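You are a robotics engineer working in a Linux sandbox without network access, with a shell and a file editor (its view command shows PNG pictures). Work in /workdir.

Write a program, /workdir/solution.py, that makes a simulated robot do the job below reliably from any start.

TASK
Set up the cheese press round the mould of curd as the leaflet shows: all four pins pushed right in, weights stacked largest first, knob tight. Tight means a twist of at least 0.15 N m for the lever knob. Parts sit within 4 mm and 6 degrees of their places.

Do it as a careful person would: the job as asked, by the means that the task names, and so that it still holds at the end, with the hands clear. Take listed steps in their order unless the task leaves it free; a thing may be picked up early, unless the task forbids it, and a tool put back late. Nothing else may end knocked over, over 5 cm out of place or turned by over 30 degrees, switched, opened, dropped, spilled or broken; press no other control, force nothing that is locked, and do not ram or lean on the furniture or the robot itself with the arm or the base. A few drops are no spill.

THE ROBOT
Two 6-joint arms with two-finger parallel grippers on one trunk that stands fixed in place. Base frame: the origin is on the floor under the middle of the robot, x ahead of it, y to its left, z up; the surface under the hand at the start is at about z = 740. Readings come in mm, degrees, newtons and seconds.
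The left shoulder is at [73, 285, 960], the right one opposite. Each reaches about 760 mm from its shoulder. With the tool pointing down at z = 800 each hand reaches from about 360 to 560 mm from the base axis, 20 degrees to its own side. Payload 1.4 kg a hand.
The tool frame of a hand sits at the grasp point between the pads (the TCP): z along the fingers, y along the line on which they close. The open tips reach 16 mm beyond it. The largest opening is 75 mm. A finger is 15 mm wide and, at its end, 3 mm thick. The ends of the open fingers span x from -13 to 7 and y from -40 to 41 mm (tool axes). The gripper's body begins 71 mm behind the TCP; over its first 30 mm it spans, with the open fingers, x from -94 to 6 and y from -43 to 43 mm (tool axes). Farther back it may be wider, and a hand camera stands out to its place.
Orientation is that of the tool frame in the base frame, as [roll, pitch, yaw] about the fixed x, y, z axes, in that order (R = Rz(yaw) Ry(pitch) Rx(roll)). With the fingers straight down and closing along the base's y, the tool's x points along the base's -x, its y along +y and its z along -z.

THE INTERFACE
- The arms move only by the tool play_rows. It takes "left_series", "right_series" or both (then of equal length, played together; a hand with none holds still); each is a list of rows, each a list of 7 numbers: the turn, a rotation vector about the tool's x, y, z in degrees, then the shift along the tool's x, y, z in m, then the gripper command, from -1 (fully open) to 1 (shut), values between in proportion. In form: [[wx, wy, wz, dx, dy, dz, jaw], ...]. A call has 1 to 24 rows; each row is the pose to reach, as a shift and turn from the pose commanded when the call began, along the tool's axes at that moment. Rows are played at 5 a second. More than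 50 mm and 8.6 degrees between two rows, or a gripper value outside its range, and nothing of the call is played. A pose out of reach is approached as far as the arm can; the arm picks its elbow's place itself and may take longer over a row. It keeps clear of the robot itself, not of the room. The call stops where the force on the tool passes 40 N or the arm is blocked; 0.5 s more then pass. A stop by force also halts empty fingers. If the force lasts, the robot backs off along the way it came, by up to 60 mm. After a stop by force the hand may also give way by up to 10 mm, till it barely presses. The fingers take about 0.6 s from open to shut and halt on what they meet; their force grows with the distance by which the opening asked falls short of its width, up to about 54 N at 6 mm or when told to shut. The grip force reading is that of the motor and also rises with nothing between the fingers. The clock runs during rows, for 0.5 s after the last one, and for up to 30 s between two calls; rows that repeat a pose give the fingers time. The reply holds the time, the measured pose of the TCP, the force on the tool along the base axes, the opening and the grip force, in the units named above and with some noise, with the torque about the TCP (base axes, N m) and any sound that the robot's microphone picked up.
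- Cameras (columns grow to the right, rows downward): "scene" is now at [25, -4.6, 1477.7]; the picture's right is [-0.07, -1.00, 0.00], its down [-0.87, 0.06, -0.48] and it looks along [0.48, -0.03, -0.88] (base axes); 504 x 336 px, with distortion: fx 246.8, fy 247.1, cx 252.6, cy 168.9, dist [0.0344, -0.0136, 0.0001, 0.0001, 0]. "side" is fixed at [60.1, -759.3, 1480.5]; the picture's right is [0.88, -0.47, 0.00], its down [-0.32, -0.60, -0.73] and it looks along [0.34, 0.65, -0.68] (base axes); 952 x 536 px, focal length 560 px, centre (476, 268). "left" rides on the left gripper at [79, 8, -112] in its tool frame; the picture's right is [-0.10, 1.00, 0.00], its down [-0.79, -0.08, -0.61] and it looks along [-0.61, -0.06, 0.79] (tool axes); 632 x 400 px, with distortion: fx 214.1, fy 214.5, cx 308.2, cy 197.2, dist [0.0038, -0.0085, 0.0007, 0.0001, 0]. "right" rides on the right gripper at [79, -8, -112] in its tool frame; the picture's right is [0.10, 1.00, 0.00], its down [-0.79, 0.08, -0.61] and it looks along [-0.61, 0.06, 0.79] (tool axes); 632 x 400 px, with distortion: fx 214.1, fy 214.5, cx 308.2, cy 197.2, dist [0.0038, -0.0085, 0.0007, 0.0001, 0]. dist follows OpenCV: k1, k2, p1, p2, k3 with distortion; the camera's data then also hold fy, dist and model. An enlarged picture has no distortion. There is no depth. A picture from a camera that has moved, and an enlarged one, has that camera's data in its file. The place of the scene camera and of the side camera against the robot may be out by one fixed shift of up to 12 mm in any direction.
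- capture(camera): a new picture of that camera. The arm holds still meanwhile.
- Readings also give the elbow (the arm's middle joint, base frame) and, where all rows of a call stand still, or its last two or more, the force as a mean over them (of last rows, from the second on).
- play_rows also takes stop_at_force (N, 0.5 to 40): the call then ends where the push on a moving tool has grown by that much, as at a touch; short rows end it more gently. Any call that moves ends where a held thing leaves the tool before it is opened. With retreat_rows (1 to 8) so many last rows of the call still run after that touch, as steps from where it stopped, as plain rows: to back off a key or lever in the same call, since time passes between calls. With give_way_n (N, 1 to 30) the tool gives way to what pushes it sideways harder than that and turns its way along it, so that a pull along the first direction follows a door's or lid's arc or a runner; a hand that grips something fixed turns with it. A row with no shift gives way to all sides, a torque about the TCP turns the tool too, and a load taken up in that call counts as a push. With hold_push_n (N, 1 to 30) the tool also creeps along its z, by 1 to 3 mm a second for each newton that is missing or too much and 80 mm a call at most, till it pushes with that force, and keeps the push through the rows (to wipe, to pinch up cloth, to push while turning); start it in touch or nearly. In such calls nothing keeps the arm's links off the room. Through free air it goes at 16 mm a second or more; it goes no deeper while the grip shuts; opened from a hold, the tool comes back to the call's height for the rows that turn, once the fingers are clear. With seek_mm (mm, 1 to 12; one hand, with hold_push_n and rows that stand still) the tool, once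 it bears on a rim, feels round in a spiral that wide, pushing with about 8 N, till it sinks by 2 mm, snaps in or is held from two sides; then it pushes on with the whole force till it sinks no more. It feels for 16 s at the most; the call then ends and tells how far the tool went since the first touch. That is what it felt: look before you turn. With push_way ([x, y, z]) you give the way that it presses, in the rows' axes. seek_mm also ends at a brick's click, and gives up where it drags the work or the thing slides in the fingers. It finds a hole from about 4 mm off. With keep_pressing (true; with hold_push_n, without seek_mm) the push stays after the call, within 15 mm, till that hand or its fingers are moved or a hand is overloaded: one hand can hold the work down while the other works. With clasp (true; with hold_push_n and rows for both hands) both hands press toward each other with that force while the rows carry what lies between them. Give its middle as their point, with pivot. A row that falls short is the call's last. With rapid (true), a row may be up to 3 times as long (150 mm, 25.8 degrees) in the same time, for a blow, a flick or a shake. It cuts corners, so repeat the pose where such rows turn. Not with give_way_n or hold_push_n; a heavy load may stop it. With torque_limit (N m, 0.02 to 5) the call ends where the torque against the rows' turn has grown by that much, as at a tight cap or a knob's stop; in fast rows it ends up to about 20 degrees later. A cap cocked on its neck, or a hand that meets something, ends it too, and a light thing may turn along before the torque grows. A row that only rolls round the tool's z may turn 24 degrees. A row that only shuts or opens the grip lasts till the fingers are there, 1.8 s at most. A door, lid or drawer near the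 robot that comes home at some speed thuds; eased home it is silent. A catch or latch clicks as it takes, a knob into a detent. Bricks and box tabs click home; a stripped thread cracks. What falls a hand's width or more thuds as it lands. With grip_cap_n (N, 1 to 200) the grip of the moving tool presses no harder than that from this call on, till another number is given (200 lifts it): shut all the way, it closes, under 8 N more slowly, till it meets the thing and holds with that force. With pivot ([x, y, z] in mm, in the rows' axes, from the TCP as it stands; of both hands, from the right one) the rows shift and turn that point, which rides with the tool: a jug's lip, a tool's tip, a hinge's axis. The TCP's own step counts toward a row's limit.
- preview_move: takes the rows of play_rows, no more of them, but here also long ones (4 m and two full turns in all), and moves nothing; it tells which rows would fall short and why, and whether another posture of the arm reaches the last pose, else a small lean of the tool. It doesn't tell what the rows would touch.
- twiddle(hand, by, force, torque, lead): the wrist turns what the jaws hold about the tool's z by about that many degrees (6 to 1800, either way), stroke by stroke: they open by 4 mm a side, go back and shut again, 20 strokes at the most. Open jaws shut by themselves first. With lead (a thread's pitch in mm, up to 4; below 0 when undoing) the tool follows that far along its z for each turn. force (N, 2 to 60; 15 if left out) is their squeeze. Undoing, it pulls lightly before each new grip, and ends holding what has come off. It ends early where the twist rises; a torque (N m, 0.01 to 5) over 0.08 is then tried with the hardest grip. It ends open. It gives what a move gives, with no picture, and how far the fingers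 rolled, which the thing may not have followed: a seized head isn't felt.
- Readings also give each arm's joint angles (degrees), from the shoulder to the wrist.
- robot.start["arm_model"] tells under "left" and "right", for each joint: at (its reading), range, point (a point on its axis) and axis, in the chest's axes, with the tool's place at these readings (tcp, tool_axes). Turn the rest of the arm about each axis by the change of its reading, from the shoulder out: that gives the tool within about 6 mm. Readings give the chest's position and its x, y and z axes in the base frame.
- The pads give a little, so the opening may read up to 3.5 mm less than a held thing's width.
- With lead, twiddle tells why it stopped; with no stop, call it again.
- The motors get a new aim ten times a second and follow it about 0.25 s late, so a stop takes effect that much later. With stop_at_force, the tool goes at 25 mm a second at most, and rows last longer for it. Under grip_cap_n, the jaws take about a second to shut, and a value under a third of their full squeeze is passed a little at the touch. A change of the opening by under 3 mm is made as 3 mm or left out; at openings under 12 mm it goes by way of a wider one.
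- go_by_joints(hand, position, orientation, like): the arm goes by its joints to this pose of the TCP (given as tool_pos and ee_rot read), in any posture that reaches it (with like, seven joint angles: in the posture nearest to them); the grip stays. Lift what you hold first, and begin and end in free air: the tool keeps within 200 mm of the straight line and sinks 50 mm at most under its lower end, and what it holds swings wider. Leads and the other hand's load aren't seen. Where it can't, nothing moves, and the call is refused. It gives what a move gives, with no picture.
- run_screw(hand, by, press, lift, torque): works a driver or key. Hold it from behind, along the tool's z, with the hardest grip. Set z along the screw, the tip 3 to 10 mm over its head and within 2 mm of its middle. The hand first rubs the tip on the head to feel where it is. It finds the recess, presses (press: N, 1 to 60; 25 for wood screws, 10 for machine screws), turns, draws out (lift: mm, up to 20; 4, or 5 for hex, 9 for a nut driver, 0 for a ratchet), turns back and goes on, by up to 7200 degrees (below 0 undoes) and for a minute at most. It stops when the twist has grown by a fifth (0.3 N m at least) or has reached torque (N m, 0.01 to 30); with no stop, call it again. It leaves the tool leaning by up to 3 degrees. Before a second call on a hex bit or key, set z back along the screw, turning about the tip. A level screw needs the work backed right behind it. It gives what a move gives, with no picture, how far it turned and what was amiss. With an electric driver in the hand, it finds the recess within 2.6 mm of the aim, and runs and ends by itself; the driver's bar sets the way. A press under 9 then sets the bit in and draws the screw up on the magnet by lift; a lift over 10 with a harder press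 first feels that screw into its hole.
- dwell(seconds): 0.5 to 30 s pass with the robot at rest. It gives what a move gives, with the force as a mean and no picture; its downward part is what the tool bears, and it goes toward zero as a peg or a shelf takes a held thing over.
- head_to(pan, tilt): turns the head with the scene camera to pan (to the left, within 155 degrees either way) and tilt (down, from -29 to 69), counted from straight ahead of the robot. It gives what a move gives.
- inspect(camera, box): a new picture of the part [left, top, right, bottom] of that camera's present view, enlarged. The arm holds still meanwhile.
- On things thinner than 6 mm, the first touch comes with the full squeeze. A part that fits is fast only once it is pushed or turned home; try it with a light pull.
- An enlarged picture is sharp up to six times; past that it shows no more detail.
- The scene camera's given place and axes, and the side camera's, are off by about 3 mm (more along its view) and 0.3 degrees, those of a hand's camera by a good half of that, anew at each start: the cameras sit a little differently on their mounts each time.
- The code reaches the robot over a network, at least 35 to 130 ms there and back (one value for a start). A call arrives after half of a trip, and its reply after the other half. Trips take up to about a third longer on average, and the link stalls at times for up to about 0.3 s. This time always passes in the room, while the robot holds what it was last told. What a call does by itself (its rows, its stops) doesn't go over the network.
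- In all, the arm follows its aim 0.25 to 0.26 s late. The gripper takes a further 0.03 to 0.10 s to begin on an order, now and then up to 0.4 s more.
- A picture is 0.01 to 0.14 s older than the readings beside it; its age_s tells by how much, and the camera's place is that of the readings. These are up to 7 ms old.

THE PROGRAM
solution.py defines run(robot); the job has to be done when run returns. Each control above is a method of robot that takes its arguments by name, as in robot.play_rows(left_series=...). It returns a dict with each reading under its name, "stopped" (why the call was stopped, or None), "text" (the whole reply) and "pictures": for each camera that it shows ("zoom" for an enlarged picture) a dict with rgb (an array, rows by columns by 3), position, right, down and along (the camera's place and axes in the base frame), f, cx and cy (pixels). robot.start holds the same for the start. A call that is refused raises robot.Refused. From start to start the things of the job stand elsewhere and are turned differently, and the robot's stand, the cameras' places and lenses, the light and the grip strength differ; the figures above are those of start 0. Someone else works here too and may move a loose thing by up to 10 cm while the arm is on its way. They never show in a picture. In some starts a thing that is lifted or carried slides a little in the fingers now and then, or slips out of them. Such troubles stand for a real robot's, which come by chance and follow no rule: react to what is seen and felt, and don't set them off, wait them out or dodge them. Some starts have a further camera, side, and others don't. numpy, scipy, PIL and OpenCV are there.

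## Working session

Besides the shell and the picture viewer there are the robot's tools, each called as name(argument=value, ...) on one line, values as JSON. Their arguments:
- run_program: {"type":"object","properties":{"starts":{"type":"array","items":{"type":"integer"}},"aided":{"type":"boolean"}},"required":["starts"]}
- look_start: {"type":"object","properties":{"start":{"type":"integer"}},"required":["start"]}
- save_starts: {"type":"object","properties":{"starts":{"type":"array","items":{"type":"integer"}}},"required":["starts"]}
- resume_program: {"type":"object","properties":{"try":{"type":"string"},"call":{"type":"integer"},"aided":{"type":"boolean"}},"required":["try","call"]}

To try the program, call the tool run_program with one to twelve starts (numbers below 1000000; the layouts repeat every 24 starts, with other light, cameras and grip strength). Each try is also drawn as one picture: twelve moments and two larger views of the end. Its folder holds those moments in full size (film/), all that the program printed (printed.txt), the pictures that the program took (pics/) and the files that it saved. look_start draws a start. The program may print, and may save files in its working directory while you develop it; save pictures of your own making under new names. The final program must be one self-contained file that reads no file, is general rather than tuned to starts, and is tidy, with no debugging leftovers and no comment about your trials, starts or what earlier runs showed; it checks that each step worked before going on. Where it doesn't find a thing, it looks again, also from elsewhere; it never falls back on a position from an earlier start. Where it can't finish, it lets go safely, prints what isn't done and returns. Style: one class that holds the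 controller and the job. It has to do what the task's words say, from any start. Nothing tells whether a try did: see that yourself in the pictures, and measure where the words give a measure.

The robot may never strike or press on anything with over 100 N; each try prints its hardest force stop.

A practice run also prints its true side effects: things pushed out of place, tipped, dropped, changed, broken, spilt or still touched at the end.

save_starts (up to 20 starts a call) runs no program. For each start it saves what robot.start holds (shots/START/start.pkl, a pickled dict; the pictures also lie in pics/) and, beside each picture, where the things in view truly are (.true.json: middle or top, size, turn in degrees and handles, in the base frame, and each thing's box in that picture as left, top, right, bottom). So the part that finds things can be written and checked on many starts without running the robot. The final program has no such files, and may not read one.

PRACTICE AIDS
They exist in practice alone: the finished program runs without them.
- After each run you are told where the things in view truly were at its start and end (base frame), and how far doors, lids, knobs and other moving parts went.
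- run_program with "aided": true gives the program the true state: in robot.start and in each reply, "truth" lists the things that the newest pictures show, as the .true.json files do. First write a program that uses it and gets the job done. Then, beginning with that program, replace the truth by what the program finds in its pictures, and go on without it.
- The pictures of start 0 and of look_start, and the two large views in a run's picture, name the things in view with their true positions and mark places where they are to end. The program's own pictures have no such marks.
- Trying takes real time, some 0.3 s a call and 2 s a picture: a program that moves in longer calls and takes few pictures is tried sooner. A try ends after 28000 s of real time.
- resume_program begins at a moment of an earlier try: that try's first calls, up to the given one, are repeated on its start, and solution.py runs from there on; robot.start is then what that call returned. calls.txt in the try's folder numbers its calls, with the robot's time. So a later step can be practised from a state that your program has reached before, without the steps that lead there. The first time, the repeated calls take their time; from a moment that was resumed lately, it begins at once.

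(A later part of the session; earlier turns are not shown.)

```bash
cd /workdir && cat src/d_arm.py src/g_control.py
```

```text
# ----------------------------------------------------------------------------------------------- arms
# An arm's angles here: bearing, upper arm from upright, elbow, wrist pitch, wrist yaw, and roll.

STIFFNESS = np.radians([80, 80, 80, 10, 10, 10])  # N m for each degree that a joint is off its command
FRICTION = np.array([0.35, 1.3, 1.1, 1.05, 0.72, 0.6])  # how far a command must lead for the joint to move
PLAY = np.array([0.2, 0.17, 0.08, 0.08, 0.09, 0.07])  # how far a link trails its motor


def make_arm(name, model, chest):
    """An arm's dimensions and joint limits, from the robot's own model of it."""
    point, axis = np.array(model["point"]) + chest, np.array(model["axis"])
    tool = pose(np.array(model["tcp"]) + chest, Rotation.from_matrix(np.transpose(model["tool_axes"])).as_matrix())
    wrist = point[6] + axis[6] * ((point[5] - point[6]) @ axis[6])
    arm = Record(name=name, side=1 if name == "left" else -1, base=np.r_[point[0, :2], point[1, 2]],
                 links=np.r_[np.hypot(*(point[1] - point[0])[:2]),
                             np.linalg.norm(np.diff([point[1], point[3], point[4], wrist], axis=0), axis=1)],
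                 tip=-carry(inverse(tool), wrist) * [1, 0, 1])
    ranges = np.array(model["range"])
    pitches = ranges[[1, 3, 4]] + (angles_for(arm, tool)[1:4] - np.array(model["at"])[[1, 3, 4]])[:, None]
    arm.limits = np.vstack([[-120, 120], pitches, ranges[5:] - ranges[5:].mean(1, keepdims=True)])
    arm.limits[2, 0] = 12.0
    arm.faults = belief(np.r_[np.zeros(12), 0.07, 0.3, 0.3, np.zeros(6)],
                        np.r_[np.full(6, 0.2), 0.6, 1.0, 1.5, 1.3, 1.5, 1.2, 0.07, 0.35, 0.5, 5, 5, 2, 2, 2, 2])
    arm.drag = belief(np.r_[np.zeros(6), FRICTION, 0], np.r_[np.full(6, 0.4), 0.25 * FRICTION, 0])  # sag, friction, kg
    return arm


def angles_for(arm, tools):
    """The joint angles that give tool poses; not numbers where a pose is too far off."""
    tools = np.asarray(tools)
    wrist = tools[..., :3, 3] - tools[..., :3, :3] @ arm.tip - arm.base
    swing = np.arctan2(wrist[..., 1], wrist[..., 0])
    out = np.stack([np.cos(swing), np.sin(swing), 0 * swing], -1)
    across, ahead = np.cross(Z, out), tools[..., :3, 2]
    pitch = np.arctan2((ahead * out).sum(-1), ahead[..., 2]) % (2 * np.pi)
    yaw = np.arcsin(np.clip((ahead * across).sum(-1), -1, 1))
    under = out * np.cos(pitch)[..., None] - Z * np.sin(pitch)[..., None]
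    roll = np.arctan2(-(under * tools[..., :3, 1]).sum(-1), (under * tools[..., :3, 0]).sum(-1))
    offset, upper, fore, link = arm.links
    far = np.hypot(wrist[..., 0], wrist[..., 1]) - offset - link * np.sin(pitch)
    high = wrist[..., 2] - link * np.cos(pitch)
    cosine = (far ** 2 + high ** 2 - upper ** 2 - fore ** 2) / (2 * upper * fore)
    elbow = np.arccos(np.where(np.abs(cosine) <= 1, cosine, np.nan))
    lean = np.arctan2(far, high) - np.arctan2(fore * np.sin(elbow), upper + fore * np.cos(elbow))
    return np.degrees(np.stack([swing, lean, elbow, pitch - lean - elbow, yaw, roll], -1))


def chain(arm, angles):
    """The tool poses at joint angles, with a point on each joint's axis and that axis."""
    q = np.radians(angles)[..., None]
    out = np.cos(q[..., 0, :]) * X + np.sin(q[..., 0, :]) * Y
    across, points = np.cross(Z, out), [arm.base + 0 * out, arm.base + arm.links[0] * out]
    for k in (1, 2, 3):
        pitch = q[..., 1:k + 1, :].sum(-2)
        link = np.sin(pitch) * out + np.cos(pitch) * Z
        points.append(points[-1] + arm.links[k] * link)
    under = np.cross(across, link)
    ahead = np.cos(q[..., 4, :]) * link + np.sin(q[..., 4, :]) * across
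    x_axis = np.cos(q[..., 5, :]) * under + np.sin(q[..., 5, :]) * np.cross(ahead, under)
    tools = np.zeros(out.shape[:-1] + (4, 4))
    tools[..., :3, :3] = np.stack([x_axis, np.cross(ahead, x_axis), ahead], -1)
    tools[..., :3, 3], tools[..., 3, 3] = points[-1] + tools[..., :3, :3] @ arm.tip, 1
    return tools, np.stack([*points, points[-1]], -2), np.stack([Z + 0 * out, across, across, across, -under, ahead], -2)


def tool_at(arm, angles):
    return chain(arm, angles)[0]


def joint_rates(arm, angles):
    """The tool's turn and shift for a degree of each joint (6 by 6)."""
    tools, points, axes = chain(arm, angles)
    return np.concatenate([axes, np.radians(np.cross(axes, tools[..., None, :3, 3] - points))], -1).swapaxes(-1, -2)


def torques(arm, angles, force, point):
    """The joint torques (N m) that balance a force at a point of the tool."""
    tools, points, axes = chain(arm, angles)
    levers = np.cross(axes, (tools[..., :3, :] @ np.r_[point, 1])[..., None, :] - points)
    return (levers * np.asarray(force)[..., None, :]).sum(-1) / 1000


def fault_rates(arm, angles, mass, centre):
    """How far the joints truly stand from their readings for a unit of each fault (6 by 21).

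    The faults: offsets that hold near the present posture, lasting offsets, the give of three joints under
    load, and shifts of the base and of the tool.
    """
    tools, points, axes = chain(arm, angles)
    load = torques(arm, angles, -9.81 * Z * mass, centre) - [0, 6.5, 4.5, 0.5, 0, 0]
    for joint, weight in ((2, 12.0), (3, 5.0), (4, 14.0)):
        lever = np.cross(axes[..., :joint, :], points[..., joint:joint + 1, :] - points[..., :joint, :])
        load[..., :joint] -= lever[..., 2] * weight / 1000
    shifts = np.linalg.inv(joint_rates(arm, angles))[..., 3:]
    same = np.broadcast_to(np.eye(6), shifts.shape[:-1] + (6,))
    return np.concatenate([same, same, (same * load[..., None])[..., 1:4], shifts, shifts @ tools[..., :3, :3]], -1)


def belief(mean, spread):
    return Record(mean=np.array(mean, float), cov=np.diag(np.square(spread, dtype=float)))


def loosen(state, spread, first=0):
    span = np.arange(first, first + len(spread))
    state.cov[span, span] += np.square(spread)


def leeway(arm, angles):
    """How far the joint that is nearest to a limit is from it."""
    return np.nan_to_num(np.minimum(angles - arm.limits[:, 0], arm.limits[:, 1] - angles), nan=-99).min(-1)


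def aim(position, heading, tilt):
    """A tool pose with its jaws level, its fingers tilted from straight down toward the heading."""
    return pose(position, turn(Z * heading) @ turn(-Y * tilt) @ np.diag([-1.0, 1.0, -1.0]))


# ------------------------------------------------------------------------------------------ the robot

ORDER = ("pan", "mould", "follower", "bar", "pin0", "pin1", "plunger", "lever", "pin2", "pin3", *WEIGHTS, "knob")
LEADS = dict(bar=[(-85, 0, 0), (85, 0, 0)], lever=[(PIVOT, 0, 0), (PIVOT + POSTS[1] - POSTS[0], 0, 0)], pin=[(35, 0, 0)])
PECKS = np.array([0.55 * np.sqrt(k) * np.array([np.cos(2.4 * k), np.sin(2.4 * k)]) for k in range(10)])
SEATED = dict(pin=(1.0, (4, 0.4, 0.4)), knob=((1, 1, 20), (1, 1, 3)))  # how a seated part may be turned and shifted
# The ways in which a held part may have moved: turns and shifts in tool axes, and how much better each has to fit.
SLIPS = ((0.5, 0.5, 0), (0.3, (4, 0.7, 4), 0.06), ((1, 7, 2), 0.3, 0.06), ((3.7, 9.7, 5.2), (6.7, 2.2, 6.7), 0.16))
HIDING = ("bar", "lever")  # parts that hide their seats from the hand that holds them
ROOMS = (32.0, 18.0)  # the room to be left about a part that is laid down: as wished for, and at the least
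GATE = 3.0  # how far before the rim of its seat a part is lined up
LEAST_RUN = np.array([0.5, 0.8, 0.8, 1, 1, 1])
SOFT_GRIP = 8.0  # the squeeze (N) that lets a pin swivel into line with its hole
TIGHT = 0.27  # the twist (N m) at which the knob is left
SURE = 0.85  # the score from which a search counts as a find
ATTEMPTS = 8
UNMODELLED = ("robot", "leaflet", "stranger", "unseen")


class CheesePress:
    """The controller of the two arms, and the job."""

    def __init__(self, robot):
        self.robot, start = robot, robot.start
        self.parts, self.fixtures = {}, [Record(kind="robot", form=SHAPES["robot"], pose=pose())]
        self.head, self.head_fault, self.table = None, pose(), None
        self.arms = [make_arm(name, start["arm_model"][name], np.array(start["chest position"]))
                     for name in ("left", "right")]
        for arm in self.arms:
            arm.command = self.read_pose(start, arm)
            arm.motor = arm.link = angles_for(arm, arm.command)
            arm.opening, arm.jaw, arm.held, arm.centre, arm.lens_shift = 75.0, -1.0, None, np.zeros(3), np.zeros(3)
            self.calibrate_lens(arm, start["pictures"][arm.name], start)

    @property
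    def things(self):
        return [part for part in self.parts.values() if part.pose is not None] + self.fixtures

    def others(self, *left_out):
        return [thing for thing in self.things if not any(thing is other for other in left_out)]

    # ---- moving an arm

    @staticmethod
    def read_pose(reply, arm):
        rotation = Rotation.from_euler("xyz", reply[f"{arm.name}_ee_rot"], degrees=True)
        return pose(reply[f"{arm.name}_tool_pos"], rotation.as_matrix())

    def note(self, reply, mover=None, path=()):
        """Takes in a reply's readings; the links follow the motors through the play along the mover's path."""
        for arm in self.arms:
            motor = angles_for(arm, self.read_pose(reply, arm))
            for angles in [*(path + motor - path[-1] if arm is mover else ()), motor]:
                arm.link = np.clip(arm.link, angles - PLAY, angles + PLAY)
            moved = np.linalg.norm(motor - arm.motor)
            kept = np.r_[np.full(6, np.exp(-moved / 30)), np.ones(15)]
            arm.faults.mean *= kept
            arm.faults.cov *= np.outer(kept, kept)
            loosen(arm.faults, 0.2 * np.sqrt(1 - kept[:6] ** 2))
            arm.motor, arm.opening = motor, reply[f"{arm.name}_opening"]
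            if arm.held:
                arm.held.pose = self.tool(arm) @ arm.in_hand
        for arm in self.arms:
            if arm.held and (arm.opening < 0.2 * arm.width or "left the tool" in str(reply["stopped"])):
                part, arm.held = arm.held, None
                part.lost = part.doubtful = True
                self.load(arm)
                raise Trouble(f"the {part.kind} slipped out of the fingers")
        return reply

    @staticmethod
    def fault(arm, angles):
        return fault_rates(arm, angles, arm.drag.mean[12], arm.centre) @ arm.faults.mean

    def angles(self, arm):
        """Where the joints truly stand."""
        return arm.link + self.fault(arm, arm.link)

    def tool(self, arm):
        return tool_at(arm, self.angles(arm))

    def play(self, arm, commands, **limits):
        """Sends joint angles as rows, with more rows between them where a step would be too long."""
        tools, last, reply = [], arm.command, None
        for tool in tool_at(arm, np.clip(commands, arm.limits[:, 0] + 0.8, arm.limits[:, 1] - 0.8)):
            length, angle = apart(last, tool)
            count = int(max(length / 48, angle / 8.3)) + 1
            tools += [between(last, tool, k / count) for k in range(1, count + 1)]
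            last = tool
        for first in range(0, len(tools), 24):
            moves = [inverse(arm.command) @ tool for tool in tools[first:first + 24]]
            rows = [[*map(float, turn_of(move)), *map(float, move[:3, 3] / 1000), arm.jaw] for move in moves]
            reply = self.robot.play_rows(**{f"{arm.name}_series": rows}, **limits)
            arm.command = arm.command @ moves[-1]
            arm.command[:3, :3] = turn(turn_of(arm.command))
            if reply["stopped"]:
                arm.command = self.read_pose(reply, arm)
                break
            if "out of reach" in reply["text"]:
                self.pin_down(arm, reply)
                raise Trouble(f"the {arm.name} arm fell short")
        return reply

    def pin_down(self, arm, reply):
        """Makes the pose that an arm has got to its commanded one, after a call that ended at an unknown row."""
        arm.command = self.read_pose(reply, arm)
        try:
            reply = self.robot.go_by_joints(hand=arm.name, position=reply[f"{arm.name}_tool_pos"],
                                            orientation=reply[f"{arm.name}_ee_rot"], like=reply[f"{arm.name}_joint angles"])
        except self.robot.Refused:
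            loosen(arm.drag, FRICTION)
        self.note(reply)

    def drive(self, arm, path, push=None, free=True, **limits):
        """Follows true joint angles, leading each joint by its friction, play and sag; free moves refine those.

        A push is a force, or one for each step, that the tool is to exert on top of that, with its point of the tool.
        """
        if not np.isfinite(path).all():
            raise Trouble(f"the {arm.name} arm can't reach")
        links = path - self.fault(arm, path - self.fault(arm, path))
        link, way, motors, ways = arm.link, np.zeros(6), [], []
        for goal in links:
            moving = (np.abs(goal - link) > 0.04) | ((goal - link) * way > 0)
            link, way = np.where(moving, goal, link), np.where(moving, np.sign(goal - link), way)
            motors.append(np.where(way == 0, arm.motor, link + way * PLAY))
            ways.append(way)
        motors, ways = np.array(motors), np.array(ways)
        per_kg = torques(arm, path, 9.81 * Z, arm.centre) / STIFFNESS
        commands = motors + arm.drag.mean[:6] + ways * arm.drag.mean[6:12] + per_kg * arm.drag.mean[12]
        if push is not None:
            commands += torques(arm, path, *push) / STIFFNESS
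        travel = np.linalg.norm(motors[-1] - arm.motor)
        reply = self.play(arm, [*commands, commands[-1]], **limits)
        self.note(reply, None if reply["stopped"] else arm, motors)
        if free and reply["stopped"]:
            raise Trouble(f"the {arm.name} arm was {reply['stopped']}")
        loosen(arm.drag, np.r_[np.full(6, min(0.04 + 0.012 * travel, 0.35)), FRICTION * min(0.02 + 0.004 * travel, 0.12)])
        if free and way.any():
            rates = np.c_[np.eye(6), np.diag(way), per_kg[-1]][way != 0]
            miss, doubt = (motors[-1] - arm.motor)[way != 0], rates @ arm.drag.cov @ rates.T + 0.015 * np.eye(len(rates))
            gain = arm.drag.cov @ rates.T @ np.linalg.inv(doubt) * min(25 / (miss @ np.linalg.solve(doubt, miss) + 1e-6), 1)
            arm.drag.mean += gain @ miss
            arm.drag.cov -= gain @ rates @ arm.drag.cov
            arm.drag.mean[6:12] = np.clip(arm.drag.mean[6:12], 0.3 * FRICTION, 2.5 * FRICTION)
        return reply

    def slide(self, arm, tool, step=12.0, **how):
        """Takes the tool straight to a pose, slowing down at the end."""
        path = line(arm, self.tool(arm), tool, step)
        last = path[-2] if len(path) > 1 else self.angles(arm)
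        self.drive(arm, np.vstack([path[:-1], last + np.outer((0.6, 0.9, 1), path[-1] - last)]), **how)

    def back_off(self, arm, shift):
        """Shifts the tool as far along a straight line as the arm allows."""
        path = line(arm, self.tool(arm), shifted(self.tool(arm), shift))
        count = np.argmin(np.r_[leeway(arm, path) > min(2, leeway(arm, self.angles(arm))), False])
        if count:
            self.slide(arm, tool_at(arm, path[count - 1]))

    def withdraw(self, arm):
        """Backs the hand out of a tight place, along the roomiest of a few straight ways."""
        tool, spheres, things = self.tool(arm), self.spheres(arm), self.others(arm.held)
        shifts = [HOVER * unit(up * Z - back * tool[:3, 2]) for up, back in ((1, 0), (1, 1), (0, 1), (-0.7, 1))]
        paths = [line(arm, tool, shifted(tool, shift), 8) for shift in shifts]
        rooms = [room_for(arm, path, spheres, things).mean() if leeway(arm, path).min() > 0 else -99 for path in paths]
        self.back_off(arm, shifts[np.argmax(rooms)])

    def run_up(self, arm, tool, way):
        """Comes to a pose along a way from a little farther back, so that friction holds each joint from a known side."""
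        goal = angles_for(arm, tool)
        run = goal - angles_for(arm, shifted(tool, -14 * way))
        run = np.where(run < -0.1, -1, 1) * np.maximum(np.abs(run), LEAST_RUN)
        back = line(arm, self.tool(arm), tool_at(arm, goal - run))
        self.drive(arm, np.vstack([back, goal - np.outer((1, 0.88, 0.65, 0.42, 0.22, 0.08, 0), run)]))

    def approach(self, arm, tool, way, tolerance, points=(PAD,), tries=3):
        """Repeats the run-up till points of the tool come to their places; a miss along the way counts less."""
        for _ in range(tries):
            self.run_up(arm, tool, way)
            misses = carry(tool, points) - carry(self.tool(arm), points)
            if np.linalg.norm(misses - 0.7 * np.outer(misses @ way, way), axis=1).max() < tolerance:
                break

    def plunge(self, arm, shift):
        """Goes on slowly from a run-up, with every joint led as it is."""
        tool = self.tool(arm)
        path = line(arm, tool, shifted(tool, shift), 1.6) - self.angles(arm)
        self.note(self.play(arm, angles_for(arm, arm.command) + np.vstack([path, path[-1]])))

    def spheres(self, arm, opening=None):
        rows = hand_spheres(arm, max(arm.opening, opening or 0))
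        return np.vstack([rows, part_spheres(arm.held.form, arm.in_hand)]) if arm.held else rows

    def travel(self, arm, tool, opening=None):
        """Takes the tool to a pose along a free way, with empty jaws going to an opening meanwhile."""
        goal, spheres = angles_for(arm, tool), self.spheres(arm, opening)
        level = arm.in_hand[:3, 2] if arm.held and arm.held.kind == "mould" and not toppled(arm.held) else None
        if leeway(arm, goal) < 1:
            raise Trouble(f"the {arm.name} arm can't reach")
        for seed in range(4):
            corners = route(arm, self.angles(arm), goal, spheres, self.others(arm.held), level, seed)
            if corners is not None:
                break
        else:
            raise Trouble(f"no free way for the {arm.name} arm")
        if opening:
            arm.jaw = 1 - opening / 37.5
        path = spread_out(arm, corners, 30 if arm.held else 38)
        path = np.vstack([path[0], path, path[-1], path[-1]])
        self.drive(arm, (path[:-2] + 2 * path[1:-1] + path[2:]) / 4)

    def rest(self, arm, rows=1, **limits):
        """Takes the lead off the joints, so that the arm stays where it is without pressing on anything."""
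        self.drive(arm, np.array([self.angles(arm)] * rows), free=False, **limits)

    def set_jaws(self, arm, opening, **limits):
        arm.jaw = 1 - min(opening, 75) / 37.5
        self.rest(arm, 5, **limits)

    @staticmethod
    def parked(arm):
        return arm.side * arm.motor[0] > 80 and tool_at(arm, arm.motor)[2, 3] > 950

    def park(self, arm):
        if not self.parked(arm):
            self.travel(arm, aim((60, arm.side * 560, 980), arm.side * 90, 10), 75)

    # ---- looking

    def calibrate_lens(self, arm, picture, reply):
        """Finds how far a hand's camera sits from where it is said to, from the open fingers in its picture."""
        view, tool = make_view(picture), self.read_pose(reply, arm)
        arm.lens = copy_at(view, inverse(tool) @ view.pose)
        fingers = Record(form=hand_shape(reply[f"{arm.name}_opening"] - 1.3, 1.0), pose=tool.copy())
        fingers.form.edges = fingers.form.edges[fingers.form.edges[:, 2] > -30]
        fit([view], [fingers], [freedom([fingers], tool[:3, 3], 0, 2)], rough=1, widths=(4, 2.5))
        if fingers.support > 0.4:
            arm.lens_shift = -carry(inverse(tool), fingers.pose[:3, 3])

    def hand_view(self, arm, points=None):
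        """A picture from a hand, enlarged round the points if any are given, placed where the hand truly is."""
        if points is None:
            view = make_view(self.robot.capture(camera=arm.name)["pictures"][arm.name])
        else:
            box = zoom_box(copy_at(arm.lens, self.tool(arm) @ arm.lens.pose), points, 0.25)
            view = make_view(self.robot.inspect(camera=arm.name, box=box)["pictures"]["zoom"])
        read = tool_at(arm, arm.motor)
        view.pose = self.tool(arm) @ pose(arm.lens_shift) @ inverse(read) @ view.pose
        return view

    def press_parts(self):
        return [part for part in self.parts.values() if part.mounted]

    def follow_slip(self, part, views, hand):
        """Moves the held part in the fingers if the pictures show it clearly better elsewhere."""
        best, around = Record(merit=-1), [hand, *self.others(part)]
        for turns, shifts, handicap in SLIPS[:2] if part.kind == "pin" and len(views) == 1 else SLIPS:
            handicap *= 1 if len(views) > 1 else 2
            if best.merit < 0.8 - handicap:
                trial = copy_at(part, part.pose)
                loose = freedom([trial], carry(hand.pose, PAD), turns, shifts, hand.pose[:3, :3])
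                fit(views[::-1], [trial], [loose], around, handicap > 0, (4, 2.5))
                trial.merit = trial.support - handicap
                best = trial if trial.merit > best.merit else best
        part.pose = best.pose

    def look(self, arm, focus=None, spots=(), seated=False, width=1.0):
        """Fits the hand, what it holds and the things about it to new pictures from that hand.

        The part in focus is searched for more widely, and in all directions if it has just been seated.
        Spots, each a set of points, ask for enlarged pictures; then only the press counts beside the held part.
        """
        views = [self.hand_view(arm)] + [self.hand_view(arm, points) for points in spots]
        loosen(arm.faults, np.full(6, 0.12))
        hand = Record(form=hand_shape(arm.opening), pose=self.tool(arm))
        before, press, held = hand.pose.copy(), self.press_parts(), [arm.held] * bool(arm.held)
        rates = joint_rates(arm, arm.link) @ fault_rates(arm, arm.link, arm.drag.mean[12], arm.centre)
        prior = rates @ arm.faults.cov @ rates.T
        modes = np.linalg.cholesky(prior)
        freedoms = [Record(members=[*views, hand, *held], centre=before[:3, 3], modes=modes)]
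        loose = [thing for thing in self.others(*press, *held) if (thing is focus if spots else thing.kind not in UNMODELLED)]
        if held:
            self.follow_slip(arm.held, views, hand)
        if focus:
            turns, shifts = (0, 0, min(300 / focus.form.radius, 8)), (3, 3, 0)
            if focus.askew:
                turns, shifts = (3, 3, turns[2]), 3
            if seated:
                turns, shifts = SEATED.get(focus.kind, (1.5, (1.5, 1.5, 3)))
            freedoms.append(freedom(press if focus.mounted and not seated else [focus], carry(focus.pose, focus.form.centre),
                                    width * np.array(turns), width * np.array(shifts),
                                    focus.pose[:3, :3] if seated else np.eye(3)))
        rough = len(freedoms)
        freedoms += [freedom(held, carry(before, PAD), 0.5, 0.5)] * len(held)
        freedoms += [freedom([thing], thing.pose[:3, 3], (0, 0, 0.4), (0.8, 0.8, 0)) for thing in loose if thing is not focus]
        freedoms += [freedom([part], part.pose[:3, 3], 0, (0.6, 0.6, 0)) for part in press[1:] if part is not focus]
        if press and not spots:
            freedoms.append(freedom(press, press[0].pose[:3, 3], (0, 0, 0.4), (0.8, 0.8, 0)))
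        if held and spots and arm.held.kind in HIDING:
            above = self.head_view(carry(arm.held.pose, list(itertools.product((-120, 120), (-30, 30), (-70, 30)))))
            fit([above], press, [freedom([above], before[:3, 3], 0.3, 4)], [hand, *held], 1, (6, 3))
            views.insert(0, above)
            freedoms.append(freedom([above], before[:3, 3], 0.3, 4))
        posterior = modes @ fit(views, press + held + loose, freedoms, [hand, self.fixtures[0]], rough, (6, 4, 2.5))[:6, :6] @ modes.T
        gain = arm.faults.cov @ rates.T @ np.linalg.inv(prior)
        for _ in range(3):
            now = self.tool(arm)
            arm.faults.mean += gain @ np.r_[turn_of(hand.pose @ inverse(now)), (hand.pose - now)[:3, 3]]
        arm.faults.cov -= gain @ (prior - posterior) @ gain.T
        if held:
            arm.in_hand = inverse(hand.pose) @ arm.held.pose
        return views, [hand]
```

```bash
cd /workdir && cat src/h_job.py
```

```text
    def head_view(self, points=None):
        """A picture from the head, enlarged round the points if any are given."""
        if points is None:
            view = self.head = make_view(self.robot.capture(camera="scene")["pictures"]["scene"])
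        else:
            box = zoom_box(self.head, points, 0.2)
            view = make_view(self.robot.inspect(camera="scene", box=box)["pictures"]["zoom"])
        return copy_at(view, self.head_fault @ view.pose)

    def table_views(self):
        for arm in self.arms:
            self.park(arm)
        self.note(self.robot.head_to(pan=0, tilt=60))
        return [self.head_view()] + [self.head_view(list(itertools.product((200, 800), (y - 250, y + 250), [TABLE])))
                                     for y in (-480, 480, 0)]

    def add_part(self, name, kind, place):
        self.parts[name] = Record(name=name, kind=kind, form=SHAPES[kind], pose=place, lost=place is None,
                                  mounted=False, askew=False, doubtful=False, mishaps=0)

    def survey(self):
        """Finds the table and all that stands on it."""
        self.fixtures[1:] = [Record(kind="unseen", form=SHAPES["unseen"], pose=pose())]
        views = self.table_views()
        self.fixtures.pop()
        self.table = table_top(views)
        for kind in ("frame", "leaflet", "lever", "bar", "pan", "mould", "follower", "full rack", *WEIGHTS, "plunger", "knob"):
            best = search(views, kind, self.things, self.table)
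            place = best.pose if best.score > (0.45 if kind == "leaflet" else SURE) else None
            if kind in MASS:
                self.add_part(kind, kind, place)
            elif place is not None:
                self.fixtures.append(Record(kind=kind, form=SHAPES[kind], pose=place))
        shown, before = [thing for thing in self.things if thing.kind != "robot"], views[0].pose
        fit(views[1:], shown, [freedom(views, before[:3, 3], (0.3, 0.3, 0), (0, 0, 8))]
            + [freedom([thing], thing.pose[:3, 3], (0, 0, 3), (20, 20, 0)) for thing in shown], widths=(4, 4, 2.5, 2.5))
        self.head_fault = views[0].pose @ inverse(before)
        self.fixtures += strangers(views, self.things, self.table)
        rack = next((thing for thing in self.fixtures if thing.kind == "full rack"), None)
        for index, place in enumerate(RACK_PLACES):
            self.add_part(f"pin{index}", "pin", rack and rack.pose @ place)
        if rack:
            rack.kind, rack.form = "rack", SHAPES["rack"]

    def other_views(self):
        """Pictures of the table from a raised hand at several places."""
        for arm in self.arms:
            self.make_room(arm)
            for x, y, heading in ((300, 150, 0), (330, 450, -10), (450, 480, -35), (280, -20, 0)):
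                with contextlib.suppress(Trouble):
                    self.travel(arm, aim((x, arm.side * y, 1000), arm.side * heading, 20))
                    yield self.look(arm)

    def sightings(self, seen):
        """Sets of pictures, each with the hands that hide things in it: the given ones, the head's, the hands'."""
        yield from seen
        views, frame = self.table_views(), self.parts["frame"]
        yield views + ([] if frame.lost else [self.head_view(carry(frame.pose, BASE))]), []
        yield from self.other_views()

    def search_seat(self, part):
        """Looks from the head whether a part is in its seat or on the way into it."""
        target, press = seat_of(part.name, self.parts), self.press_parts()
        view = self.head_view(target.goals[0][:3, 3] + 130 * np.vstack([np.eye(3), -np.eye(3)]))
        fit([view], press, [freedom([view], press[0].pose[:3, 3], 0.3, 4)], rough=1, widths=(6, 3))
        trials = [copy_at(part, shifted(target.goals[0], -short * target.way)) for short in np.arange(0, target.depth, 6)]
        for trial in trials:
            fit([view], [trial], [freedom([trial], trial.pose[:3, 3], 1.0, 1.5)], self.others(part), 0, (4, 2.5))
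        best = max(trials, key=lambda trial: trial.support)
        return Record(score=0.35 + best.support * min(best.seen / 20, 1), pose=best.pose, askew=False)

    def find(self, part, *seen):
        """Searches for a part on the table, on the frame's base and in its seat, from one place after another."""
        frame, part.lost = self.parts["frame"], True
        floors = [self.table] + ([] if frame.lost else [floor_over(carry(frame.pose, BASE)[:, :2], BASE_TOP, "wood")])
        for count, (views, hands) in enumerate(self.sightings(seen)):
            best = search_widely(views, part.kind, self.others(part) + hands, floors)
            if best.score < SURE and count == len(seen) and frame.mounted:
                best = self.search_seat(part)
            if best.score >= SURE:
                part.pose, part.askew, part.lost = best.pose, best.askew, False
                return
        raise Trouble(f"the {part.kind} is nowhere to be seen")

    # ---- handling a part

    def make_room(self, arm):
        for other in self.arms:
            if other is not arm:
                self.park(other)

    def load(self, arm, part=None, share=1.0):
        """Tells the controller what weight the hand bears."""
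        mass = share * MASS[part.kind] if part else 0.0
        arm.drag.cov[12], arm.drag.cov[:, 12] = 0, 0
        arm.drag.mean[12], arm.drag.cov[12, 12] = mass, (0.3 * mass) ** 2
        if part:
            arm.centre = carry(arm.in_hand, MASS_CENTRE.get(part.kind, part.form.centre))

    def grip(self, part, plan):
        """Goes to a part, looks where it truly lies, and shuts the jaws on it."""
        arm = plan.arm
        self.make_room(arm)
        self.travel(arm, shifted(part.pose @ plan.grasp, -HOVER * plan.way), plan.opening)
        for height in (0.45 * HOVER, 0):
            seen = self.look(arm, part, seated=plan.seated)
            if part.support < 0.3 and not plan.seated:
                self.look(arm, part, [surroundings(part, part.form.centre)])
            if part.support < 0.3 or part.doubtful and not plan.seated:
                part.doubtful = False
                self.find(part, seen)
                raise Trouble(f"the {part.kind} had to be looked for anew")
            self.approach(arm, shifted(part.pose @ plan.grasp, -height * plan.way), plan.way, 5 if height else 1.5)
        self.set_jaws(arm, 0, grip_cap_n=200)
        if not -4.5 < arm.opening - plan.width < 3:
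            self.set_jaws(arm, plan.opening)
            self.back_off(arm, -HOVER * plan.way)
            raise Trouble(f"the {part.kind} did not come between the pads")
        arm.held, arm.in_hand, arm.width, part.askew = part, inverse(plan.grasp), plan.width, False
        self.load(arm, part)

    def check_hold(self, arm, focus=None, spots=()):
        """Looks how the held part sits in the fingers."""
        self.look(arm, focus, spots)
        if arm.held.support < 0.25:
            raise Trouble(f"the {arm.held.kind} is not seen in the hand")

    def take(self, part, plan):
        self.grip(part, plan)
        self.back_off(plan.arm, HOVER * Z)
        self.check_hold(plan.arm)

    def let_go(self, arm, away, opening=None):
        """Hands the weight over to what the part rests on, opens the jaws and backs away."""
        self.load(arm)
        self.rest(arm, 2)
        arm.held = None
        self.set_jaws(arm, opening or arm.width + 12)
        self.back_off(arm, away)

    def lay(self, arm, goal):
        """Sets the held part down on the table."""
        part = arm.held
        self.travel(arm, shifted(goal, 30 * Z) @ inverse(arm.in_hand))
        self.check_hold(arm)
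        self.approach(arm, shifted(goal, 4 * Z) @ inverse(arm.in_hand), -Z, 3)
        self.plunge(arm, -8 * Z)
        self.let_go(arm, HOVER * (Z if goal[2, 2] > 0.99 else -self.tool(arm)[:3, 2]))
        part.pose = goal

    def set_upright(self, part):
        """Stands a toppled part up again, in as many goes as that takes."""
        for room in (*ROOMS, *ROOMS):
            spots = free_spots(part, self.others(part), self.on_table, room) if toppled(part) else ()
            plan = len(spots) and best_righting(self.arms, part, self.others(part), spots)
            if plan:
                self.take(part, plan)
                self.lay(plan.arm, plan.goal)
                self.find(part, self.look(plan.arm))
        if toppled(part):
            raise Trouble(f"the {part.kind} can't be stood up")

    def on_table(self, points):
        return within(self.table.lines, points, 25) & (points[..., 0] > 200)

    # ---- the frame

    def haul(self, frame, plan):
        """Lifts the frame just clear of the table and takes it through the plan."""
        arm, before = plan.arm, frame.pose
        self.grip(frame, plan)
        change = frame.pose @ inverse(before)
        tools = [shifted(between(change @ place, place, min(k / 4, 1)), 12 * Z) @ plan.grasp
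                 for k, place in enumerate(plan.places)]
        tools = [self.tool(arm), tools[0], *tools]
        for first in range(0, len(tools) - 1, 5):
            self.drive(arm, np.vstack([line(arm, a, b, 15) for a, b in zip(tools[first:], tools[first + 1:first + 6])]))
        self.slide(arm, shifted(tools[-1], -16 * Z), free=False)
        self.leave_frame(arm)

    def leave_frame(self, arm):
        frame = arm.held
        self.let_go(arm, -HOVER * self.tool(arm)[:3, 2], 70)
        frame.pose = resting("frame", frame.pose[:3, 3], bearing(frame.pose[:, 0]))
        seen = self.look(arm, frame, width=2.5)
        if frame.support < 0.3:
            self.find(frame, seen)

    def move_aside(self, part, stand):
        """Lays a part out of the frame's way, where it can later be taken to its seat; tells whether that could be done."""
        self.set_upright(part)
        frame = self.parts["frame"]
        there = copy_at(frame, stand.pose)
        target = seat_of(part.name, {**self.parts, "frame": there}) if part.kind in ("bar", "lever") else None
        taken = [*self.others(part), there, *[copy_at(frame, place) for place in stand.way[::3]]]
        for room in ROOMS:
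            spots = free_spots(part, taken, self.on_table, room)
            plan = best_relay(self.arms, part, target, self.others(part), spots, self.others(part, frame) + [there])
            if plan:
                self.take(part, plan)
                self.lay(plan.arm, plan.goal)
                return True
        return False

    def place_frame(self, frame):
        """Stands the frame with its front to the robot where the hands reach all of it, clearing the way first."""
        movable = set(MASS) - {"pin"}
        for _ in range(16):
            stand = best_stand(self.arms, frame, self.others(frame), movable)
            if not stand:
                break
            length, angle = apart(frame.pose, stand.pose)
            if length < 14 and angle < 5:
                frame.mounted = True
                return
            if not stand.blocking:
                plan = best_haul(self.arms, frame, stand.pose, self.others(frame))
                if not plan:
                    break
                self.haul(frame, plan)
            elif not any(self.move_aside(part, stand) for part in stand.blocking):
                movable.remove(max(stand.blocking, key=lambda part: part.form.radius).kind)
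        raise Trouble("the frame can't be brought within reach")

    # ---- fitting a part

    def aim_at(self, part, goal):
        """A part's seat as it now is, with the one of its poses that is nearest to the goal."""
        target = seat_of(part.name, self.parts)
        target.goal = min(target.goals, key=lambda place: apart(place, goal)[1])
        target.across = np.linalg.svd(target.way[None])[2][1:]
        target.leads = np.array(LEADS.get(part.kind, [(0, 0, 0)]), float)
        level = part.kind == "pin"
        target.run = unit(target.way - 0.45 * level * Z)  # a pin comes down to its hole, over the bar's edge
        target.slack = 7.0 if level else 3.0
        return target

    @staticmethod
    def short_of(part, target):
        """How far a part still has to go into its seat."""
        return ((carry(target.goal, target.leads) - carry(part.pose, target.leads)) @ target.way).max()

    @staticmethod
    def tool_for(arm, target, short, aside=(0, 0)):
        return shifted(target.goal, aside @ target.across - short * target.way) @ inverse(arm.in_hand)

    def rub(self, arm, target, short, middle, size, force, phase=0.0, drag=0.4):
        """Presses the held part lightly on the rim and rubs it round in a spiral, so that it drops in where it fits."""
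        out = np.sqrt(np.linspace(0, 1, 22))
        angle = 5 * np.pi * out + phase
        offsets = middle + size * out[:, None] * np.c_[np.cos(angle), np.sin(angle)]
        tools = np.array([self.tool_for(arm, target, short, aside) for aside in offsets])
        forces = force * (target.way + drag * unit(np.gradient(offsets, axis=0)) @ target.across)
        self.drive(arm, angles_for(arm, tools), (forces, carry(arm.in_hand, target.leads).mean(0)), free=False)

    def feed(self, arm, target, aside):
        """Takes the held part on into its seat, wriggling it where it sticks; gives how far it is short then."""
        short, wriggles = self.short_of(arm.held, target), 0
        grip = dict(grip_cap_n=SOFT_GRIP) if arm.held.kind == "pin" else {}
        while True:
            wanted = short - 20 if short > 22 else -1 - target.slack
            self.slide(arm, self.tool_for(arm, target, wanted, aside), 5, free=False, **grip)
            short, last = self.short_of(arm.held, target), short
            if wanted < 0 and short < target.slack or last - short < 2.5 and wriggles == 3:
                return short
            if last - short < 2.5:
                wriggles += 1
                self.rub(arm, target, short - 3, aside, 1.5 + 0.7 * wriggles, 1.5 + 0.5 * wriggles, 2.0 * wriggles)
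                short = self.short_of(arm.held, target)

    def line_up(self, arm, goal):
        """Holds the part just before its seat and looks closely at both."""
        part, target = arm.held, self.aim_at(arm.held, goal)
        self.run_up(arm, self.tool_for(arm, target, target.depth + 2 * target.slack), target.run)
        self.check_hold(arm, spots=[surroundings(part, lead) for lead in target.leads])
        return self.aim_at(part, goal)

    def draw_out(self, arm, target, room):
        """Takes the held part back out of its seat, and grips it hard again."""
        self.slide(arm, self.tool_for(arm, target, target.depth + room), 6, free=False)
        self.rest(arm, 2, grip_cap_n=200)

    def insert(self, arm, goal):
        """Takes the held part to its seat and into it, feeling round about where it meets the rim."""
        part, frame = arm.held, self.parts["frame"]
        target = self.aim_at(part, goal)
        self.travel(arm, self.tool_for(arm, target, target.depth + 25))
        self.check_hold(arm, None if part.kind in HIDING else frame)
        if frame.support < 0.3 and frame.seen > 60:
            self.look(arm, frame, width=4.0)
        for count, aside in enumerate(PECKS):
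            target = self.line_up(arm, goal)
            inside = max(target.depth - 4, 1.5)
            self.approach(arm, self.tool_for(arm, target, target.depth + GATE, aside), target.run, 0.7,
                          carry(arm.in_hand, target.leads), 2)
            self.plunge(arm, target.way * (self.short_of(part, target) - max(target.depth - 7, -2)))
            for phase in (0, np.pi):
                if self.short_of(part, target) > inside:
                    self.rub(arm, target, target.depth - 1, aside, 2.5 + 0.2 * count, 2.0, phase + count)
            if self.short_of(part, target) < inside and self.feed(arm, target, aside) < target.slack:
                return target
            self.draw_out(arm, target, target.slack + 2)
        raise Trouble(f"the {part.kind} does not go in")

    def carry_plan(self, part):
        """How to take a part to its seat; it is first laid elsewhere if it can't well get there as it lies."""
        target = seat_of(part.name, self.parts)
        self.set_upright(part)
        plan = best_carry(self.arms, part, target, self.others(part))
        for room in () if in_seat(part, target) else ROOMS:
            if not plan or plan.cost > 7 + part.mishaps:
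                spots = free_spots(part, self.others(part), self.on_table, room)
                relay = best_relay(self.arms, part, target, self.others(part), spots)
                if relay and (not plan or relay.cost + 2 < plan.cost):
                    self.take(part, relay)
                    self.lay(relay.arm, relay.goal)
                    plan = best_carry(self.arms, part, target, self.others(part))
        if not plan:
            raise Trouble(f"no hand can take the {part.kind} to its place")
        return plan

    def leave_seated(self, arm, target):
        """Lets go of a part in its seat and looks how it sits there."""
        part = arm.held
        if part.kind == "pin":
            self.let_go(arm, -30 * target.way)
            self.back_off(arm, 60 * Z - 15 * target.way)
        else:
            self.let_go(arm, -(target.depth + 25) * target.way)
        part.pose = target.goal
        self.look(arm, part, [surroundings(part, part.form.centre)] if part.form.radius < 45 else (), seated=True)
        if part.support < 0.25:
            self.find(part)

    def sits_right(self, part):
        target = self.aim_at(part, part.pose)
        return (self.short_of(part, target) < 3 and apart(part.pose, target.goal)[0] < 4.5
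                and angle_between(part.pose[:3, 2], target.goal[:3, 2]) < 5)

    def mount(self, part):
        """Takes a part to its seat; one that is in it but not right in is pushed on or seated anew."""
        if not self.sits_right(part):
            plan = self.carry_plan(part)
            arm, target = plan.arm, self.aim_at(part, plan.goal)
            if plan.seated:
                self.grip(part, plan)
            else:
                self.take(part, plan)
            if not (plan.seated and part.kind == "pin" and part.mishaps % 2 and self.feed(arm, target, (0, 0)) < target.slack):
                if plan.seated:
                    self.draw_out(arm, target, 25)
                target = self.insert(arm, plan.goal)
            if part.kind == "knob":
                self.start_thread(arm)
            self.leave_seated(arm, target)
        if not self.sits_right(part):
            raise Trouble(f"the {part.kind} is not right in its place")
        part.pose, part.mounted = self.aim_at(part, part.pose).goal, True

    # ---- the knob

    def start_thread(self, arm):
        """Turns the knob a little as it is held, pressing it lightly on the thread."""
        tool, centre = self.tool(arm), arm.held.pose[:3, 3]
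        path = angles_for(arm, np.array([about(centre, -Z * angle) @ tool for angle in range(0, 31, 5)]))
        self.drive(arm, path[:np.argmin(np.r_[leeway(arm, path) > 5, False]) or 1], (-2 * Z, PAD), free=False)

    def look_at_knob(self, arm):
        """Finds the knob's height on the spindle anew; gives how far it still stands above the weights."""
        knob = self.parts["knob"]
        self.look(arm, knob, [surroundings(knob, knob.form.centre)], seated=True)
        lever = self.parts["lever"].pose
        local = inverse(lever) @ knob.pose
        height = np.clip(local[2, 3], THREAD_END, THREAD_START)
        knob.pose = lever @ upright((SPINDLE, 0, height), bearing(local[:, 0]))
        return local[2, 3] - THREAD_END

    def tighten(self, knob):
        """Screws the knob down stroke by stroke, till it is seen on the weights and twice resists a fresh grip."""
        stroke = best_stroke(self.arms, knob, self.others(knob))
        if not stroke:
            raise Trouble("no hand can turn the knob")
        arm, resisted = stroke.arm, 0
        self.make_room(arm)
        self.travel(arm, pose(knob.pose[:3, 3] + 30 * Z) @ stroke.tools[0], KNOB_OPENING)
        for count in range(60):
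            if resisted or count % 4 == 0:
                gap = self.look_at_knob(arm)
                if resisted >= 2 and gap < 4:
                    self.back_off(arm, 35 * Z)
                    return
                self.slide(arm, pose(knob.pose[:3, 3]) @ stroke.tools[0])
            path = angles_for(arm, pose(knob.pose[:3, 3]) @ stroke.tools)
            self.set_jaws(arm, 0, grip_cap_n=20)
            if arm.opening < 26:
                raise Trouble("the knob did not come between the pads")
            stopped = self.drive(arm, path, free=False, torque_limit=TIGHT)["stopped"]
            resisted = resisted + 1 if "torque" in str(stopped) else 0
            self.set_jaws(arm, KNOB_OPENING)
            self.drive(arm, path[np.linalg.norm(path - self.angles(arm), axis=1).argmin()::-1])
        raise Trouble("the knob does not get tight")

    # ---- the whole job

    def put_aside(self, arm):
        """Lays what a hand holds on a free spot of the table."""
        part = arm.held
        target = self.aim_at(part, part.pose)
        if in_seat(part, target):
            self.draw_out(arm, target, 25)
        else:
            self.withdraw(arm)
        self.look(arm)
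        for room in ROOMS:
            goal = best_spot(arm, self.others(part), free_spots(part, self.others(part), self.on_table, room))
            if goal is not None:
                return self.lay(arm, goal)
        raise Trouble(f"there is no room to lay the {part.kind} down")

    def free_hands(self):
        for arm in self.arms:
            if arm.held and arm.held.kind == "frame":
                self.leave_frame(arm)
            elif arm.held:
                self.put_aside(arm)
            elif not self.parked(arm):
                self.set_jaws(arm, arm.opening + 14 * (arm.jaw == 1))
                self.withdraw(arm)

    def persist(self, step, *parts):
        """Does a step, freeing the hands and taking it up anew when it goes wrong; tells whether it got done."""
        for count in range(ATTEMPTS):
            try:
                if count:
                    self.free_hands()
                for part in self.parts.values() if parts else ():
                    if part.lost:
                        self.find(part)
                step(*parts)
                return True
            except (Trouble, self.robot.Refused, np.linalg.LinAlgError) as trouble:
                print(f"Mishap: {trouble}.")
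                for part in parts:
                    part.mishaps += 1
        return False

    def stand_clear(self):
        if any(arm.held or arm.jaw == 1 for arm in self.arms):
            self.free_hands()
        for arm in self.arms:
            self.park(arm)

    def work(self):
        """Does the leaflet's steps in their order, and says what is left undone."""
        todo = {"standing the frame": (self.place_frame, "frame"),
                **{f"fitting the {name}": (self.mount, name) for name in ORDER},
                "tightening the knob": (self.tighten, "knob")}
        if self.persist(self.survey):
            for words, (step, name) in list(todo.items()):
                if not self.persist(step, self.parts[name]):
                    break
                del todo[words]
        undone = list(todo) + ([] if self.persist(self.stand_clear) else ["taking the hands clear"])
        print(f"Not done: {', '.join(undone)}." if undone else "The cheese press is set up.")


def run(robot):
    CheesePress(robot).work()
```

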